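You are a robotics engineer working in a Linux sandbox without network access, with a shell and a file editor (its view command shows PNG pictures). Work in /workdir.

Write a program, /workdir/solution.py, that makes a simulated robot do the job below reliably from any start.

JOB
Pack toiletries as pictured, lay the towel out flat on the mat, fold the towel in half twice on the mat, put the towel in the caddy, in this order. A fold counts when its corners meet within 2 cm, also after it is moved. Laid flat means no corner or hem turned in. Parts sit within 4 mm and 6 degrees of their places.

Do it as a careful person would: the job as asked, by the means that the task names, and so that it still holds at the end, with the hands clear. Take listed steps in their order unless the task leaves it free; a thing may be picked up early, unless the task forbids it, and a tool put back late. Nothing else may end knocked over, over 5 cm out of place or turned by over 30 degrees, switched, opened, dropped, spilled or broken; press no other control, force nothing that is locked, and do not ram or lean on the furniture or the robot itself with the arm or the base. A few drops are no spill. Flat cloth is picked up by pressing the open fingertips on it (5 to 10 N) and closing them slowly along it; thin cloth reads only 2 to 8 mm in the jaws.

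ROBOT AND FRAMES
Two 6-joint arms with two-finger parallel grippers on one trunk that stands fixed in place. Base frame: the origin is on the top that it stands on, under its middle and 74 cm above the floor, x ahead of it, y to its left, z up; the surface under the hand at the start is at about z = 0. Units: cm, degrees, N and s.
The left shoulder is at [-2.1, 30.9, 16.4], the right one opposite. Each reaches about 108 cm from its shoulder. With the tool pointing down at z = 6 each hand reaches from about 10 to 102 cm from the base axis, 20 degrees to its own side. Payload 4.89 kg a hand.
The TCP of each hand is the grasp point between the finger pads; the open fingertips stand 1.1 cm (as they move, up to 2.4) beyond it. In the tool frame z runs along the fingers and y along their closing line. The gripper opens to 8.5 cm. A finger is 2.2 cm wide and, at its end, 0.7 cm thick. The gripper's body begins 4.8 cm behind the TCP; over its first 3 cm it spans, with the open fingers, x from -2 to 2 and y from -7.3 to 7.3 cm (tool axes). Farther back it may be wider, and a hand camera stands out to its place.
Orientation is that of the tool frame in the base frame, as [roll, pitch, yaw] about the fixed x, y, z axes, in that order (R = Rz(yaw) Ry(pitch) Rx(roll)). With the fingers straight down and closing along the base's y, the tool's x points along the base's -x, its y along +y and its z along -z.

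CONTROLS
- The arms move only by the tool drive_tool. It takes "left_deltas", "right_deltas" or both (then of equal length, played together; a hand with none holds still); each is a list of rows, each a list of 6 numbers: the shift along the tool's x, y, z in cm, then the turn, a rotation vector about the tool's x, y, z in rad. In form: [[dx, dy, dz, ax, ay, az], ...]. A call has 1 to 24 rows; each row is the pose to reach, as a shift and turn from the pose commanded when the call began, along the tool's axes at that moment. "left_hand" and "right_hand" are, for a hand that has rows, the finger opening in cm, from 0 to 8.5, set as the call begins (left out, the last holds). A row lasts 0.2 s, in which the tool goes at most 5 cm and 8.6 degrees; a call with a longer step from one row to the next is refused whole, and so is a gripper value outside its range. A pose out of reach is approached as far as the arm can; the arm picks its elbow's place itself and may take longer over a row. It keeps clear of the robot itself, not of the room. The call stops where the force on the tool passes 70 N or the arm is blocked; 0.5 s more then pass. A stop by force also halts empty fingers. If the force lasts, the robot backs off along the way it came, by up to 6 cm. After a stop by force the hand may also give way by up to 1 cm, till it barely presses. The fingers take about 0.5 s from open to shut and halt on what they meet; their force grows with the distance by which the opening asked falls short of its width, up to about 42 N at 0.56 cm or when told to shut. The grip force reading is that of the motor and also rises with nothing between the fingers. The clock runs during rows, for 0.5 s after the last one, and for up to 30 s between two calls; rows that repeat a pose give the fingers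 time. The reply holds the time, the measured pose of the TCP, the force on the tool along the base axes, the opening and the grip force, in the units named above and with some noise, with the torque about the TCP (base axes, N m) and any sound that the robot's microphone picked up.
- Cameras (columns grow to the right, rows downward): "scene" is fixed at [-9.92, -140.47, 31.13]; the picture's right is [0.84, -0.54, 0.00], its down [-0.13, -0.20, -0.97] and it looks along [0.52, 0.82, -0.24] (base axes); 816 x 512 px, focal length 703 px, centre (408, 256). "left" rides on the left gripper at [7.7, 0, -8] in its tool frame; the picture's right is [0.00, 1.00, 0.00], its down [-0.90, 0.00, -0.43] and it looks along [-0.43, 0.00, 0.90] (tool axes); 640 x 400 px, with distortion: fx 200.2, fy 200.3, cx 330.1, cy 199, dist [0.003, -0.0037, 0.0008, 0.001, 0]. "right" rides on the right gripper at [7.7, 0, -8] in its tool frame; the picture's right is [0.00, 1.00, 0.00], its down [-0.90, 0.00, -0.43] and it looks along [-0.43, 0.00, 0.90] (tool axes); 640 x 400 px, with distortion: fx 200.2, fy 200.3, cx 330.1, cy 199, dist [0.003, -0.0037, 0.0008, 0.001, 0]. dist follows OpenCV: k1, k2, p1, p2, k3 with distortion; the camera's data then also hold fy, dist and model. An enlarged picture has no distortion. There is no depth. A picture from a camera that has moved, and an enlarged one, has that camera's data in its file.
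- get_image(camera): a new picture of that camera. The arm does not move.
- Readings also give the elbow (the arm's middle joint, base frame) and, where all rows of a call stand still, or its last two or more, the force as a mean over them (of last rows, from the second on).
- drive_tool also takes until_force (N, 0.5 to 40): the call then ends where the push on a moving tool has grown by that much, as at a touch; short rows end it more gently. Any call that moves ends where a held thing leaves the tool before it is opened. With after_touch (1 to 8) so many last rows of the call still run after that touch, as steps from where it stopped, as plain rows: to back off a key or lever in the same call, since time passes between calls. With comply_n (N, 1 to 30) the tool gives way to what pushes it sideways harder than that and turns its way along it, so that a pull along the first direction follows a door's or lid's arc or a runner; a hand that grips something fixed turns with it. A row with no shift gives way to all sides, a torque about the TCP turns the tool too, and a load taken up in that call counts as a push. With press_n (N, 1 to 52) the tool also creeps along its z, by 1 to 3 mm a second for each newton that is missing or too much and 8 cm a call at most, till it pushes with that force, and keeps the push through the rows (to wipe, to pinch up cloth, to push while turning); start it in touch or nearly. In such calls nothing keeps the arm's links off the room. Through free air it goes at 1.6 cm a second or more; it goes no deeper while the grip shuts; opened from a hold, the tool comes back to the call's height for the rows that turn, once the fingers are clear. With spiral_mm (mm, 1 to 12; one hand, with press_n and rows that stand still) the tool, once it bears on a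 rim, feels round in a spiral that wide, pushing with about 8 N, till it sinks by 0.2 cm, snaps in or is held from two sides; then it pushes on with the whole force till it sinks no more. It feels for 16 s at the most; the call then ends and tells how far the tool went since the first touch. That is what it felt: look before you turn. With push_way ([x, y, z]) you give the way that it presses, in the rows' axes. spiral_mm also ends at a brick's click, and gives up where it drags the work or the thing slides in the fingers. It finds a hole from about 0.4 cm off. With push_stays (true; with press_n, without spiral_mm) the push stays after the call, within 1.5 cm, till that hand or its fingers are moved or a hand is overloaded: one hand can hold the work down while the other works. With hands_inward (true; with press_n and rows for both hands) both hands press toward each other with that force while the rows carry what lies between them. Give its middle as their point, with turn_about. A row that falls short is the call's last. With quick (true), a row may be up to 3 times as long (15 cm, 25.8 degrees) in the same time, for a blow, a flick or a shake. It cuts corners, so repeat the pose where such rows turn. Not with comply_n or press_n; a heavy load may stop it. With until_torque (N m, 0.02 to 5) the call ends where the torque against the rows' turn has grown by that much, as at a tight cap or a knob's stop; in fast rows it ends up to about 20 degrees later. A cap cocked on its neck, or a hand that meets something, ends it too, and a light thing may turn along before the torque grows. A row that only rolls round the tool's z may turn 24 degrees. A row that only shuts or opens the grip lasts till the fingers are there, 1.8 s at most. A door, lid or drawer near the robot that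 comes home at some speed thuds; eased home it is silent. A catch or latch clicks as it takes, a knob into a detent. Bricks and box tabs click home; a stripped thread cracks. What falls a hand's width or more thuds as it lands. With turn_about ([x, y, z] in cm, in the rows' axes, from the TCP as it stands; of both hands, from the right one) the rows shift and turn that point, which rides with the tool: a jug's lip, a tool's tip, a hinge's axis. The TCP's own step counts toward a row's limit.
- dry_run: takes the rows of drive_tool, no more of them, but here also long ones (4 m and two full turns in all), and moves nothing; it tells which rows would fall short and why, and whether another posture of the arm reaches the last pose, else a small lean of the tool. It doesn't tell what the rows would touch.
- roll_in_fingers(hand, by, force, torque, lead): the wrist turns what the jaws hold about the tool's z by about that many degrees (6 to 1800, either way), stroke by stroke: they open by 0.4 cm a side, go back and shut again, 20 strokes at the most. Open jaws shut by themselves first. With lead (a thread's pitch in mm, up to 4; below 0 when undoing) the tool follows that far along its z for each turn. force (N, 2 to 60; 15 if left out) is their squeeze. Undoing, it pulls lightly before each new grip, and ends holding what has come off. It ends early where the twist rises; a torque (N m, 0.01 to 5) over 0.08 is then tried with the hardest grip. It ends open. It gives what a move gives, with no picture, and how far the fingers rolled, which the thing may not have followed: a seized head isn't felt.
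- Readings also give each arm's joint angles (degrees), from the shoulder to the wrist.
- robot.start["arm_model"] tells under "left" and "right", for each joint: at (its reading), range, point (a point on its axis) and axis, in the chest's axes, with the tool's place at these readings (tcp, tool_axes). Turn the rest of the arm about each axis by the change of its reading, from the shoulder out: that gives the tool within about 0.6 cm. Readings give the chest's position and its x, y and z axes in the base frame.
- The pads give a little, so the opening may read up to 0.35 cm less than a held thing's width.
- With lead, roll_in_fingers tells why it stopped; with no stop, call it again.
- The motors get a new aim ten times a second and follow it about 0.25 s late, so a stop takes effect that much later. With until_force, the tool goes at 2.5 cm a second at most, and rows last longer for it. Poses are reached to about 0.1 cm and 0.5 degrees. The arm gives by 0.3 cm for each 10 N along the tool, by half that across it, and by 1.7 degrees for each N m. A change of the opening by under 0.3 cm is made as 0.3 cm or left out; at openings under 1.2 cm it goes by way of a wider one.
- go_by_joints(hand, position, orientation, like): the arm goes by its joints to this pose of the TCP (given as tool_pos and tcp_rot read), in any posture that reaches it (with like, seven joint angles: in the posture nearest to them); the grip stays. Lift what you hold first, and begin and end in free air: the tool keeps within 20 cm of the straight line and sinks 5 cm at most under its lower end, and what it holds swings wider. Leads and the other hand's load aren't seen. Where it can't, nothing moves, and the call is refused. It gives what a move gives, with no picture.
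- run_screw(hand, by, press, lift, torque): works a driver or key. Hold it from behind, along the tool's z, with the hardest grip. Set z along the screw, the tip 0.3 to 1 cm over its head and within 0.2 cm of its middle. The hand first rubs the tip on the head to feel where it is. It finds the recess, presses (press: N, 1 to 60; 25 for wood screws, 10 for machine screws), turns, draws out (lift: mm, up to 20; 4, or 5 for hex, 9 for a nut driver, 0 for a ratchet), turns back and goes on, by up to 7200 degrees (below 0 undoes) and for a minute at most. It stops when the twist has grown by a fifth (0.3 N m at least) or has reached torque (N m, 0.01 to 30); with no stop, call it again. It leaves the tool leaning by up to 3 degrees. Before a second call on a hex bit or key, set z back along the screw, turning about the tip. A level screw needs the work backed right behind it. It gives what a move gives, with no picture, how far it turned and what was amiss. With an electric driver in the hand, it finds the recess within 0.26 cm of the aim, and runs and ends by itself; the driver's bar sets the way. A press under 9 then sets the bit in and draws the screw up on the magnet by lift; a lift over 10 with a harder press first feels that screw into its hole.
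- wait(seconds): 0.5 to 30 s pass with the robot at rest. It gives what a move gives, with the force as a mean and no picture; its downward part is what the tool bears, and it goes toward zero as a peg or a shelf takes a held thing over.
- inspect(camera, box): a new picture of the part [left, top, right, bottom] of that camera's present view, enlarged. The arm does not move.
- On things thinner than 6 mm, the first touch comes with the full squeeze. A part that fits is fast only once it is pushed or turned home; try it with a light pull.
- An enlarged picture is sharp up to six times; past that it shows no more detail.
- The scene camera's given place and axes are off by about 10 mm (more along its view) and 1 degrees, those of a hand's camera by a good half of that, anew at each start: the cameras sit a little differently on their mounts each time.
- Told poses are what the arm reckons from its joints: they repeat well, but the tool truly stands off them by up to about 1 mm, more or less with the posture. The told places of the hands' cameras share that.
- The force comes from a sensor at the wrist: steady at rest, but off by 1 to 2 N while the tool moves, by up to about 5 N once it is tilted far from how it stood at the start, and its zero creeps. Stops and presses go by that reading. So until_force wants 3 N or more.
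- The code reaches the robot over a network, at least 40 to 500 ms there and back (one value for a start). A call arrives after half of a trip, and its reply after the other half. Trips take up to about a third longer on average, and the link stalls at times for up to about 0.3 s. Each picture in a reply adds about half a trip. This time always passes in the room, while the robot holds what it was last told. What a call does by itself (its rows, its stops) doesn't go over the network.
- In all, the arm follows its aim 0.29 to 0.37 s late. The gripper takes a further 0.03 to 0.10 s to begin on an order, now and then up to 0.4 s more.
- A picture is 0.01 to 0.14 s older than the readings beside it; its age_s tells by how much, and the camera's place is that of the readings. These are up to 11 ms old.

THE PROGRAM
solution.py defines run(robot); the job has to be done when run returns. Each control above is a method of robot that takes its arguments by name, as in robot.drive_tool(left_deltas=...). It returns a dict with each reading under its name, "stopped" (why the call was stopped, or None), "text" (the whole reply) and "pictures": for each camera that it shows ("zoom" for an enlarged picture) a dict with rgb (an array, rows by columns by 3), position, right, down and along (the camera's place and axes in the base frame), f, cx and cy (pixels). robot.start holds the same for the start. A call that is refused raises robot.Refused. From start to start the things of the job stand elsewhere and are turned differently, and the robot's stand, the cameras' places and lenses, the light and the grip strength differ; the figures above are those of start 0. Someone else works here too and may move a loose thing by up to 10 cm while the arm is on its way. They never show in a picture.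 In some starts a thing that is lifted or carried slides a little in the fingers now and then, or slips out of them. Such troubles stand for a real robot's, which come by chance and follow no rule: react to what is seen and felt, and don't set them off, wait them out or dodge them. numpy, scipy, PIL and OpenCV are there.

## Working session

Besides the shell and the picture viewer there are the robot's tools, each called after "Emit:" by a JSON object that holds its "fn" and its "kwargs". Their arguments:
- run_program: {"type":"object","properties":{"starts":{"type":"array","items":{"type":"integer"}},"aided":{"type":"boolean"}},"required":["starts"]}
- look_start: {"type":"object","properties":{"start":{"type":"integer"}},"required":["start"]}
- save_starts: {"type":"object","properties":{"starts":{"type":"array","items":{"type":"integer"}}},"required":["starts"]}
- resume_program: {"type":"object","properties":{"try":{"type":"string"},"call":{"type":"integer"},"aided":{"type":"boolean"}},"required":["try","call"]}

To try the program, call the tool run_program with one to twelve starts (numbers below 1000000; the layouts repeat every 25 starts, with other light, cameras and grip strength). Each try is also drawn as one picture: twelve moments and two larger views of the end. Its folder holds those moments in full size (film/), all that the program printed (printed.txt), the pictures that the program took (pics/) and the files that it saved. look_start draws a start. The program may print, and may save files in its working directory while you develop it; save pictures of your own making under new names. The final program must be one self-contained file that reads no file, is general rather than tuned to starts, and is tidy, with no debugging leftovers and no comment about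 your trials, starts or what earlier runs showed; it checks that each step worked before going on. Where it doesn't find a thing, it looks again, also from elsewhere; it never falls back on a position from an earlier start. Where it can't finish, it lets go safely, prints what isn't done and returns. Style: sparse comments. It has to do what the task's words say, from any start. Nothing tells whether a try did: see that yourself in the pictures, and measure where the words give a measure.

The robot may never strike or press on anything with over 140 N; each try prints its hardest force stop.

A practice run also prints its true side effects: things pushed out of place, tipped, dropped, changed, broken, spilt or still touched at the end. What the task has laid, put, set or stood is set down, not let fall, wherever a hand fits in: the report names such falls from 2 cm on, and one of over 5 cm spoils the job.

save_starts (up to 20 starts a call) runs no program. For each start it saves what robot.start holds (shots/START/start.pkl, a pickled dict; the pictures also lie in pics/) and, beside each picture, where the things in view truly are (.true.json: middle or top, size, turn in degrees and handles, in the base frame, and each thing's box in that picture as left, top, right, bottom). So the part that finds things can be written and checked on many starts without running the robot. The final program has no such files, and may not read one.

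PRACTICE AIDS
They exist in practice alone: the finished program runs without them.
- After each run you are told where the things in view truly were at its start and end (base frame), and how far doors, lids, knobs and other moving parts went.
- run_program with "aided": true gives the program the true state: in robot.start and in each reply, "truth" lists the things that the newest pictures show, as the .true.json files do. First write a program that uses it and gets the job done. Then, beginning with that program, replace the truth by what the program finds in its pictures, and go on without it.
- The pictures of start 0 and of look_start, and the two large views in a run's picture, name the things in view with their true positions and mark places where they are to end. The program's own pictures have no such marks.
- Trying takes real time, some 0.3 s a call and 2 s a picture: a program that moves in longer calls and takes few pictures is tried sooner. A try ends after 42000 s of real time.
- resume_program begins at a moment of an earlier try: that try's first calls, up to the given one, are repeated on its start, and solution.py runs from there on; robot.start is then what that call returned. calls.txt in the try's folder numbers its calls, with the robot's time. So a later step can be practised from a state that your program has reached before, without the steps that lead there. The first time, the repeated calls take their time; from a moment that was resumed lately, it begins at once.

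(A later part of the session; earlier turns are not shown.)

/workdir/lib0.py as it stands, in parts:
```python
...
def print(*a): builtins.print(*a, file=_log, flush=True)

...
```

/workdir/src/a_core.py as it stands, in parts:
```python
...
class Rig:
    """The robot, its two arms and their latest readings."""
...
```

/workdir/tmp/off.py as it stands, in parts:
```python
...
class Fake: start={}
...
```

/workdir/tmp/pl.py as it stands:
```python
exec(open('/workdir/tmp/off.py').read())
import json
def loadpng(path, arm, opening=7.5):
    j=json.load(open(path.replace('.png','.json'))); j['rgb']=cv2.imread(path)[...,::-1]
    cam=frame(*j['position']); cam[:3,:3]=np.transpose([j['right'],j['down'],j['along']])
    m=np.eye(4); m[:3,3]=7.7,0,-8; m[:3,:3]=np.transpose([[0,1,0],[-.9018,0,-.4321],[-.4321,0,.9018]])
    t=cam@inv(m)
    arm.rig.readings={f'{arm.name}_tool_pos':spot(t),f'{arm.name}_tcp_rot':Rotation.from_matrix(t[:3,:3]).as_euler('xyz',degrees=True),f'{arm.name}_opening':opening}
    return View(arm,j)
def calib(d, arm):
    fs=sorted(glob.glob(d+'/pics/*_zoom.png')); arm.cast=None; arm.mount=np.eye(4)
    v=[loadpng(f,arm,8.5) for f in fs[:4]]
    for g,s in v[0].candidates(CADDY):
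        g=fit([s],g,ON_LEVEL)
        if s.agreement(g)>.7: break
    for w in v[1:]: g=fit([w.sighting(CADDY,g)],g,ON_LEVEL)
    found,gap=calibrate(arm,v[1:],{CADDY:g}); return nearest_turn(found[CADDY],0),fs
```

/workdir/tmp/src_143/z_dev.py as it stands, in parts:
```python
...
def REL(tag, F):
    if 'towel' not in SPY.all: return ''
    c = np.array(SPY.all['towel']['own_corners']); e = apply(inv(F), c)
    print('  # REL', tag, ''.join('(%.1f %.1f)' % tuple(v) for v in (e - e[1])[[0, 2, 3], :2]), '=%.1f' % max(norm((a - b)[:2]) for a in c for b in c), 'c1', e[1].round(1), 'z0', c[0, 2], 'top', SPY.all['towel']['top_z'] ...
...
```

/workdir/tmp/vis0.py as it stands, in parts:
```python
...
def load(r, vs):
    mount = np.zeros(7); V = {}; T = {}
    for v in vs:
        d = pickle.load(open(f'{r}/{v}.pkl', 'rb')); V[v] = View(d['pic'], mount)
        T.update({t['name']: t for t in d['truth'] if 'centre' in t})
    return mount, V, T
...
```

```bash
cd /workdir; python3 s2.py 148; python3 tmp/cg.py 148 | awk '{print $1,$(NF-1)}' | xargs
```

```text
714: f f p0.44 p0.48 @160 once (-0.3 -1.2)(-0.1 -0.6) p1.04 @179 twice (0.0 0.2)(-0.1 -0.7)(0.5 -1.3) =1.6 t3.3 @207 END (-0.1 0.0)(-0.2 -0.2)(0.4 -1.1) =1.2 t4.2 c1(-14.4 6.3)
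715: f f p0.43 p0.49 @165 once (-0.1 -1.0)(-0.1 -0.5) p1.16 @184 twice (-0.4 0.2)(-0.1 -0.5)(0.5 -0.8) =1.3 t3.4 @211 END (-0.2 -0.3)(-0.1 -0.8)(0.6 -1.0) =1.2 t3.9 c1(-14.5 6.3)
716: f f p0.49 p0.66 @157 once (0.0 -0.6)(-0.4 -0.1) p1.08 @176 twice (-0.2 0.3)(-0.4 -0.1)(0.3 -0.7) =1.1 t3.5 @204 END (-0.2 -0.3)(-0.3 -0.2)(0.4 -0.8) =0.9 t3.9 c1(-14.7 6.3)
717: f f p0.44 p0.44 @152 once (-0.3 -1.3)(-0.4 -0.5) p1.0 @169 twice (-0.5 -0.1)(-0.4 -0.5)(-0.1 -0.8) =0.8 t3.4 @196 END (-0.6 -0.5)(-0.5 -0.3)(-0.4 -0.8) =0.9 t4.3 c1(-14.4 6.8)
718: SB@53:pick f f p0.44 p0.53 @161 once (-0.2 -1.2)(-0.3 -0.7) p0.97 @182 twice (1.0 -1.0)(-0.3 -0.8)(1.1 -2.0) =2.3 t3.4 @210 END (0.5 -1.0)(-0.4 -0.5)(1.1 -2.0) =2.3 t4.0 c1(-13.5 7.3)
720: f f p0.44 p0.4 @162 once (-0.7 -1.1)(-0.1 -0.7) p1.0 @181 twice (0.5 0.3)(-0.1 -0.8)(0.3 -0.8) =1.3 t3.5 @216 END (0.1 -0.1)(-0.1 -0.7)(0.3 -0.9) =0.9 t3.7 c1(-13.7 8.2)
721: f f p0.44 p0.57 @157 once (6.7 -1.9)(-0.5 -0.5) @169 once (-0.5 -1.2)(-0.5 -0.5) p0.81 @186 twice (-0.2 -0.1)(-0.4 -0.5)(0.1 -0.9) =0.9 t3.4 @214 END (-0.4 -0.4)(-0.4 -0.5)(-0.0 -1.0) =1.0 t3.9 c1(-14.6 5.5)
722: f f p0.45 p0.56 @158 once (-0.5 -1.0)(-0.6 -0.5) p0.91 @177 twice (-0.5 0.1)(-0.7 -0.5)(-0.4 -0.9) =1.0 t3.4 @205 END (-0.8 -0.1)(-0.7 -0.3)(-0.3 -0.9) =0.9 t3.9 c1(-14.5 5.2)
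725: f f p0.39 p0.48 @163 once (-0.2 -1.3)(-0.2 -0.5) p0.87 @182 twice (-0.2 0.3)(-0.1 -0.5)(0.3 -1.2) =1.6 t3.6 @216 END (-0.6 0.1)(-0.3 -0.3)(0.3 -1.3) =1.7 t3.9 c1(-14.5 6.7)
726: f f p0.44 p0.4 @161 once (-0.9 -1.5)(-0.3 -0.8) p1.07 @180 twice (0.2 0.4)(-0.3 -0.8)(0.3 -0.7) =1.3 t3.6 @214 END (-0.6 1.4)(-0.3 -0.5)(-0.1 0.2) =1.9 t3.7 c1(-14.1 6.7)
727: SB@22:pack f f p0.41 p0.43 @179 once (-0.1 -1.2)(0.0 -0.4) p1.04 @198 twice (0.1 0.5)(0.1 -0.4)(0.7 -0.5) =1.2 t3.5 @226 END (-0.3 0.3)(-0.0 -0.6)(0.6 -0.4) =1.1 t3.9 c1(-14.7 5.7)
728: f f p0.45 p0.48 @163 once (-0.2 -1.1)(-0.3 -0.4) p0.91 @182 twice (-0.1 -0.1)(-0.3 -0.4)(0.3 -1.3) =1.3 t3.5 @216 END (-0.2 -0.4)(-0.2 -0.1)(0.7 -1.6) =1.7 t3.8 c1(-14.6 6.2)
148_714 1.8 148_715 1.4 148_716 1.7 148_717 1.3 148_718 0.4 148_720 2.0 148_721 1.9 148_722 1.3 148_725 1.5 148_726 2.1 148_727 2.2 148_728 1.3
```

```bash
cd /workdir && n=$(grep -n "STAGE once" runs/148_start718/log.txt | tail -1 | cut -d: -f1); sed -n "$((n-1)),\$p" runs/148_start718/log.txt | sed 's/, /,/g; s/  */ /g; s/ F=[^ ]*//; s/ t=[^ ]*//; s/ r=[^ ]*//' | cut -c1-130 | grep -v "^w\| r p=" | head -32; grep "REL\|take_crease" runs/148_start726/log.txt | sed 's/, /,/g; s/  */ /g; s/ t=[^ ]*//; s/ r=[^ ]*//'| cut -c1-130; for d in runs/148*; do echo ${d:14} $(grep "WIDTH \[" $d/log.txt | sed 's/# WIDTH//; s/  */ /g'); done
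```

```text
 # sides [13.46 13.86] [44.96 43.84] None [-1.95 -0.14 0. 0.11]
 # STAGE once
163 approach l p=[36.92,35.38,7.74] o=6.01 g=0.1 {'left_hand': 6.0} 
 # closely [-6.75 22.81] [-0.04 0.06]
165 touch l p=[36.26,35.54,3.93] o=6.01 g=0.0 {'left_hand': 6.0} 
166 touch l p=[36.31,35.58,2.72] o=6.05 g=0.2 {'until_force': 3.5} STOP row 6 (left hand): touch 
167 pinch l p=[36.37,35.58,3.2] o=0.97 g=26.7 {'press_n': 7,'left_hand': 0.0} 
 = towel [[30.1,36.7,0.5],[29.7,-1.3,0.5],[29.4,-2.1,1.3],[31.8,39.5,0.6]] 3.4 0.48
168 lift l p=[36.28,35.63,3.52] o=0.97 g=26.0 
 = towel [[30.0,36.6,0.4],[29.7,-1.3,0.5],[29.4,-2.0,1.3],[31.7,39.4,0.8]] 3.7 0.48
169 bring_over l p=[36.55,7.07,7.44] o=0.97 g=25.1 
 = towel [[30.2,7.5,3.6],[29.7,-1.3,0.5],[29.4,-2.1,1.3],[30.9,9.7,5.0]] 7.4 0.26
 # WIDTH [6.92 9.54] [ 0.34 -2.85] 6.66
171 bring_over l p=[36.09,9.55,7.48] o=0.92 g=25.7 
 = towel [[29.8,9.9,3.7],[29.7,-1.3,0.5],[29.4,-2.1,1.3],[30.5,12.2,4.9]] 7.4 0.27
 # WIDTH [ 6.59 12.08] [ 0.42 -1.13] 6.66
173 bring_over l p=[35.93,9.96,7.55] o=0.92 g=26.0 
 = towel [[29.7,10.3,3.7],[29.7,-1.3,0.5],[29.4,-2.1,1.3],[30.3,12.6,4.9]] 7.5 0.27
 # WIDTH [ 6.4 12.5] [ 0.28 -0.99] 6.66
175 bring_over l p=[35.94,9.96,7.55] o=0.92 g=25.9 
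176 let_go l p=[35.92,10.06,7.55] o=4.84 g=0.1 {'left_hand': 4.8,'right_hand': 4.8} 
 = towel [[30.0,12.2,2.9],[29.7,-1.3,0.5],[29.4,-2.1,1.3],[29.2,10.8,3.8]] 4.7 0.27
177 lift l p=[35.88,10.0,11.49] o=4.84 g=0.0 
178 rake l p=[36.17,16.2,10.32] o=2.55 g=0.1 {'left_hand': 2.5} 
179 rake l p=[36.21,0.47,6.18] o=2.55 g=0.0 {'left_hand': 2.5} 
 = towel [[30.9,-2.0,3.3],[29.7,-1.3,0.4],[29.4,-2.1,1.0],[30.8,-3.3,1.3]] 4.4 0.27
180 rake l p=[36.24,0.43,10.27] o=2.55 g=0.1 
 = towel [[30.7,-2.3,2.1],[29.7,-1.3,0.4],[29.4,-2.1,1.0],[30.8,-3.3,1.3]] 3.4 0.27
182 overview l p=[41.63,21.12,27.9] o=8.51 g=0.1 {'left_hand': 8.5} 
 # jog 0.00
 # sides [13.95 13.1 ] [21.56 21.34] None [-1.97 -9.21 0. 4.49]
 # STAGE twice 0.10 14.46
 # REL seen (0.2 0.4)(-0.3 -0.8)(0.3 -0.7) =1.3 c1 [-6.5 -9.7 0.4] z0 2.2 top 3.6
185 take_crease r p=[35.4,-27.91,6.43] F=[0.6,1.3,0.4] o=6.01 g=0.1 {'right_hand': 6.0} 
186 take_crease r p=[35.73,-32.51,4.01] F=[0.6,1.8,0.1] o=6.01 g=0.4 
187 take_crease r p=[35.69,-31.53,3.7] F=[1.3,0.1,-0.2] o=3.99 g=0.0 {'right_hand': 4.0} 
188 take_crease r p=[35.67,-31.42,3.63] F=[0.4,0.2,0.6] o=2.52 g=0.1 {'right_hand': 2.5} 
189 take_crease r p=[35.73,-31.88,3.8] F=[0.3,-0.4,2.5] o=0.88 g=43.3 {'right_hand': 0.0} 
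190 take_crease r p=[35.6,-32.21,5.41] F=[0.4,-0.3,-0.6] o=0.84 g=43.6 
 # REL pinched 0.84 (0.2 0.9)(-0.3 -0.8)(0.1 -0.4) =1.7 c1 [-6.5 -9.9 0.4] z0 2.2 top 5.9
 # REL led 0.35 (-0.3 1.2)(-0.4 -0.7)(-0.1 -0.2) =1.9 c1 [-7.2 -3.9 0.5] z0 3.0 top 10.6
 # REL led 1 (-0.7 1.4)(-0.5 -0.7)(-0.3 0.1) =2.1 c1 [-7. -4.8 0.7] z0 2.4 top 10.6
 # REL seen (-0.2 1.3)(-0.1 -0.3)(-0.1 0.1) =1.6 c1 [-6.1 -7.8 0.7] z0 2.5 top 7.4
 # REL seen (-0.6 1.3)(-0.3 -0.6)(-0.2 0.1) =1.9 c1 [-6.3 -9.5 0.7] z0 2.4 top 4.3
 # REL seen (-0.7 1.4)(-0.3 -0.5)(-0.1 0.2) =1.9 c1 [-6.3 -9.8 0.7] z0 2.4 top 3.7
714 [6.48 9.94] [-0.54 0.76] 6.47 [6.66 9.36] [-0.43 0.07] 6.47
715 [ 6.3 10.39] [-0.28 -0.43] 6.65 [ 6.61 10.78] [-0.07 -0.03] 6.65
716 [ 6.77 10.08] [ 0.1 -0.69] 6.72 [ 6.64 10.71] [ 0.04 -0.13] 6.72
717 [ 6.58 10.22] [ 0.03 -0.4 ] 6.77
718 [6.92 9.54] [ 0.34 -2.85] 6.66 [ 6.59 12.08] [ 0.42 -1.13] 6.66 [ 6.4 12.5] [ 0.28 -0.99] 6.66
720 [ 6.38 10.07] [-0.69 0.93] 6.46 [6.83 9.21] [-0.14 -0. ] 6.46
721 [ 6.98 10.16] [ 0.3 -0.36] 7.00
722 [7. 9.98] [ 0.37 -0.89] 6.92 [ 6.8 10.74] [ 0.1 -0.23] 6.92
725 [6.66 9.85] [-0.26 0.39] 6.73 [6.84 9.49] [-0.19 0.06] 6.73
726 [6.81 9.92] [0.35 1.03] 6.83 [6.59 9.09] [0. 0.23] 6.83
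727 [ 6.37 10.01] [-0.36 0.73] 6.47 [6.63 9.39] [-0.23 0.1 ] 6.47
728 [6.84 9.71] [ 0.23 -1.09] 6.77 [ 6.66 10.71] [-0.15 -0.33] 6.77
```

```bash
cd /workdir && cat > tmp/stw.py <<'E'
import sys,glob,re,numpy as np
np.set_printoptions(precision=2,suppress=True,sign=' ',floatmode='fixed',linewidth=200)
MAT={**{k:-33 for k in (0,1,6,9,10,13,14,15,17,20,21)},**{k:-3 for k in (2,8,24)},4:7,22:7,**{k:17 for k in (3,5,7,11,12,16,18,23)},19:22}
A=[]
for r in sys.argv[1:]:
  for d in sorted(glob.glob(f'runs/{r}_*')):
    L=[l for l in open(d+'/log.txt') if '# REL' in l]
    if len(L)<6 or not('pinched' in L[-5]+L[-6] ): continue
    i=[k for k,l in enumerate(L) if 'pinched' in l][-1]
    V=np.array([[[float(x) for x in m] for m in re.findall(r'\((\S+) (\S+?)\)',l)] for l in L[i-1:i+4]+L[-1:]])
    u=V[:,[0,2]].mean(1)-V[:,1]/2; o=float(L[i].split()[3]); s=int(d.split('start')[1])
    A.append(np.r_[np.diff(u[:,1]),(u[-1]-u[0])[::-1],u[0][::-1],u[-1][::-1]]); print(r,s,'%3d'%MAT[s%25],'%.2f'%o,A[-1][:7])
print(np.mean(A,0),np.std(A,0),sep='\n')
E
python3 tmp/stw.py 106 107 144 148; for d in runs/1[0-4]*; do [ -f $d/log.txt ] && l=$(grep "WIDTH \[" $d/log.txt | tail -1 | tr -d '[]' | awk '$4>11.2||$4<8.6{print $3,$4,$5,$6}') && [ -n "$l" ] && echo $d $l; done
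```

```text
106 300 -33 0.97 [ 0.05  0.00 -0.30 -0.05 -0.05 -0.35  0.05]
106 302  -3 1.56 [ 0.10  0.00 -0.30  0.05  0.00 -0.15  0.00]
106 304   7 0.88 [ 0.15 -0.05 -0.15 -0.30  0.10 -0.25 -0.05]
106 306 -33 0.92 [ 0.35 -0.00 -0.15  0.10  0.05  0.35 -0.20]
106 307  17 1.24 [ 0.05 -0.05 -0.35  0.00  0.00 -0.35 -0.10]
106 309 -33 0.84 [-0.05  0.20 -0.45 -0.30  0.15 -0.45 -0.00]
106 310 -33 0.88 [ 0.20 -0.15 -0.45 -0.05  0.00 -0.45  0.25]
106 311  17 0.81 [ 0.20 -0.05 -0.35  0.00  0.00 -0.20 -0.10]
106 312  17 0.87 [-0.05  0.20 -0.60  0.10  0.00 -0.35  0.00]
106 315 -33 0.88 [ 0.05 -0.05 -0.25  0.20 -0.05 -0.10  0.20]
107 305  17 0.92 [ 0.05  0.15 -0.50 -0.10  0.10 -0.30 -0.05]
107 309 -33 0.88 [ 0.00  0.05 -0.55  0.05 -0.00 -0.45  0.10]
107 313 -33 0.84 [ 0.05 -0.00 -0.20  0.30 -0.15  0.00  0.35]
107 314 -33 0.85 [ 0.00  0.05 -0.30 -0.10 -0.05 -0.40  0.10]
107 316  17 0.88 [ 0.05  0.10 -0.60  0.05  0.00 -0.40  0.00]
107 317 -33 0.84 [-0.05 -0.05 -0.45 -0.20  0.20 -0.55  0.15]
107 318  17 0.84 [ 0.05  0.10 -0.60  0.25 -0.05 -0.25  0.10]
107 320 -33 1.28 [ 0.20 -0.00 -0.45 -0.40  0.20 -0.45 -0.25]
107 321 -33 0.88 [ 0.35  0.00 -0.15  0.10  0.00  0.30  0.00]
107 322   7 1.44 [ 0.00  0.05 -0.30  0.30 -0.15 -0.10 -0.20]
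107 323  17 0.84 [ 0.10  0.10 -0.30 -0.10  0.05 -0.15  0.05]
107 324  -3 0.88 [ 0.00  0.05 -0.45  0.00  0.05 -0.35  0.05]
144 705  17 0.80 [ 0.20  0.10 -0.25 -0.25  0.15 -0.05 -0.25]
144 708  -3 1.40 [ 0.10 -0.05 -0.30 -0.25  0.10 -0.40 -0.10]
144 710 -33 0.81 [ 0.25  0.05 -0.25 -0.05  0.10  0.10 -0.10]
144 712  17 0.84 [ 0.30 -0.00 -0.25  0.00  0.05  0.10 -0.30]
144 729   7 0.80 [ 0.45 -0.10 -0.20 -0.30  0.10 -0.05 -0.25]
144 741  17 0.79 [ 0.05 -0.00 -0.20 -0.00 -0.05 -0.20 -0.15]
144 766  17 0.88 [ 0.45 -0.05 -0.30 -0.05  0.15  0.20 -0.25]
148 714 -33 1.04 [ 0.10  0.10 -0.35 -0.15  0.10 -0.20  0.00]
148 715 -33 0.89 [ 0.20  0.05 -0.30 -0.20  0.10 -0.15  0.20]
148 716  17 1.36 [ 0.10  0.10 -0.45 -0.10  0.05 -0.30  0.00]
148 717 -33 0.89 [ 0.10  0.10 -0.60  0.10  0.00 -0.30 -0.00]
148 718  17 0.92 [ 0.20  0.30 -0.40 -0.20  0.05 -0.05 -0.05]
148 720 -33 0.81 [ 0.15  0.00 -0.25 -0.35  0.15 -0.30 -0.15]
148 721 -33 1.25 [ 0.20  0.15 -0.45 -0.15  0.10 -0.15 -0.15]
148 722   7 0.80 [ 0.15  0.05 -0.50  0.05  0.05 -0.20 -0.10]
148 725 -33 0.81 [ 0.15  0.00 -0.50 -0.05  0.10 -0.30 -0.05]
148 726 -33 0.84 [ 0.40  0.20  0.25 -0.25  0.20  0.80 -0.65]
148 727  -3 0.84 [ 0.35 -0.05 -0.20 -0.20  0.15  0.05 -0.20]
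148 728  17 0.88 [ 0.00  0.10 -0.65 -0.05  0.05 -0.55  0.15]
[ 0.14  0.04 -0.35 -0.06  0.05 -0.18 -0.05 -0.08  0.07 -0.26  0.02]
[ 0.13  0.09  0.17  0.17  0.08  0.26  0.18  0.24  0.41  0.41  0.37]
runs/101_start44 6.81 11.42 -0.13
runs/105_start38 6.11 8.53 -0.10
runs/106_start300 6.92 12.19 -0.30
runs/113_start311 6.61 12.58 -0.36
runs/119_start300 6.88 12.1 -0.30
runs/119_start319 6.99 11.33 0.04
runs/121_start308 6.57 11.27 -0.30
runs/121_start324 6.84 12.08 -0.14
runs/137_start616 6.85 11.96 -0.29
runs/140_start616 5.84 12.56 0.52 -3.46
runs/146_start729 6.79 11.32 -0.33 -0.3
runs/147_start59 6.68 11.94 0.31 0.07
runs/148_start718 6.4 12.5 0.28 -0.99
```

```bash
cd /workdir && for d in 140_start616 137_start616 106_start300 113_start311 119_start300 121_start324 147_start59; do echo $d $(grep "WIDTH \[" runs/$d/log.txt | sed 's/# WIDTH//; s/  */ /g') $(python3 s2.py ${d:0:3} | grep "^${d:9}:" | grep -o "twice.*" | cut -c1-110); done; cat > tmp/q.py <<'E'
exec(open('/workdir/tmp/pl.py').read())
rig=Rig(Fake()); ims=[]
for d,ks in (('140_start616',(-3,-2,-1)),('148_start718',(-3,-1)),('148_start716',(-1,))):
    fs=sorted(glob.glob('runs/'+d+'/w*_aim_?.pkl'))
    for k in ks:
        im=pickle.load(open(fs[k],'rb'))['pic']['rgb'][...,::-1]; h,w=im.shape[:2]
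        ims.append(cv2.resize(im[int(.15*h):int(.8*h),int(.1*w):int(.85*w)],(550,298)))
cv2.imwrite('tmp/m.jpg',np.vstack([np.hstack(ims[:3]),np.hstack(ims[3:])]))
E
python3 tmp/q.py
```

```text
140_start616 [7.01 9.69] [ 1.18 -2.58] 6.88 [ 6.08 11.93] [ 0.71 -4.06] 6.88 [ 5.84 12.56] [ 0.52 -3.46] 6.88 twice (-0.8 -0.3)(-0.6 -0.6)(0.0 -1.2) =1.2 t3.5
137_start616 [6.84 9.77] -1.22 [ 6.92 10.84] -0.66 [ 6.85 11.45] -0.56 [ 6.85 11.96] -0.29 twice (0.0 -0.5)(-0.6 -0.6)(0.1 -1.2) =1.2 t3.3
106_start300 [6.84 9.79] -1.33 [ 6.89 10.94] -0.76 [ 6.87 11.62] -0.63 [ 6.92 12.19] -0.30 twice (-0.4 0.2)(-0.6 -0.2)(-0.3 -0.9) =1.1 t3.6 @204 END (-0.5 -0.3)(-0.5 -0.2)(-0.0 -1.1) =1.1 t4.0 c1(-14.1
113_start311 [6.58 9.9 ] -1.46 [ 6.64 11.18] -0.89 [ 6.6 11.93] -0.69 [ 6.61 12.58] -0.36 twice (0.3 -0.2)(-0.2 -0.5)(0.3 -1.3) =1.3 t3.4
119_start300 [7. 9.6] -1.29 [ 6.95 10.63] -0.73 [ 6.83 11.31] -0.50 [ 6.92 11.69] -0.47 [ 6.88 12.1 ] -0.30 twice (2.3 11.9)(-0.4 -0.5)(0.1 -0.8) =12.9 t6.3 @132 END (-1.3 0.4)(-0.2 -0.7)(0.2 -0.6) =1.8 t4.0 c1(-13.6 6
121_start324 [6.9 9.78] -1.26 [ 6.83 10.9 ] -0.80 [ 6.86 11.64] -0.50 [ 6.84 12.08] -0.14 twice (-0.9 0.4)(-0.5 -0.3)(-0.3 -0.7) =1.3 t3.7
147_start59 [6.61 9.8 ] [ 0.06 -1.16] 6.75 [ 6.7 10.75] [ 0.17 -0.73] 6.75 [ 6.6 11.39] [ 0.1 -0.63] 6.75 [ 6.68 11.94] [0.31 0.07] 6.75 twice (-0.2 0.4)(-0.4 -0.6)(0.3 -0.5) =1.0 t3.4
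```

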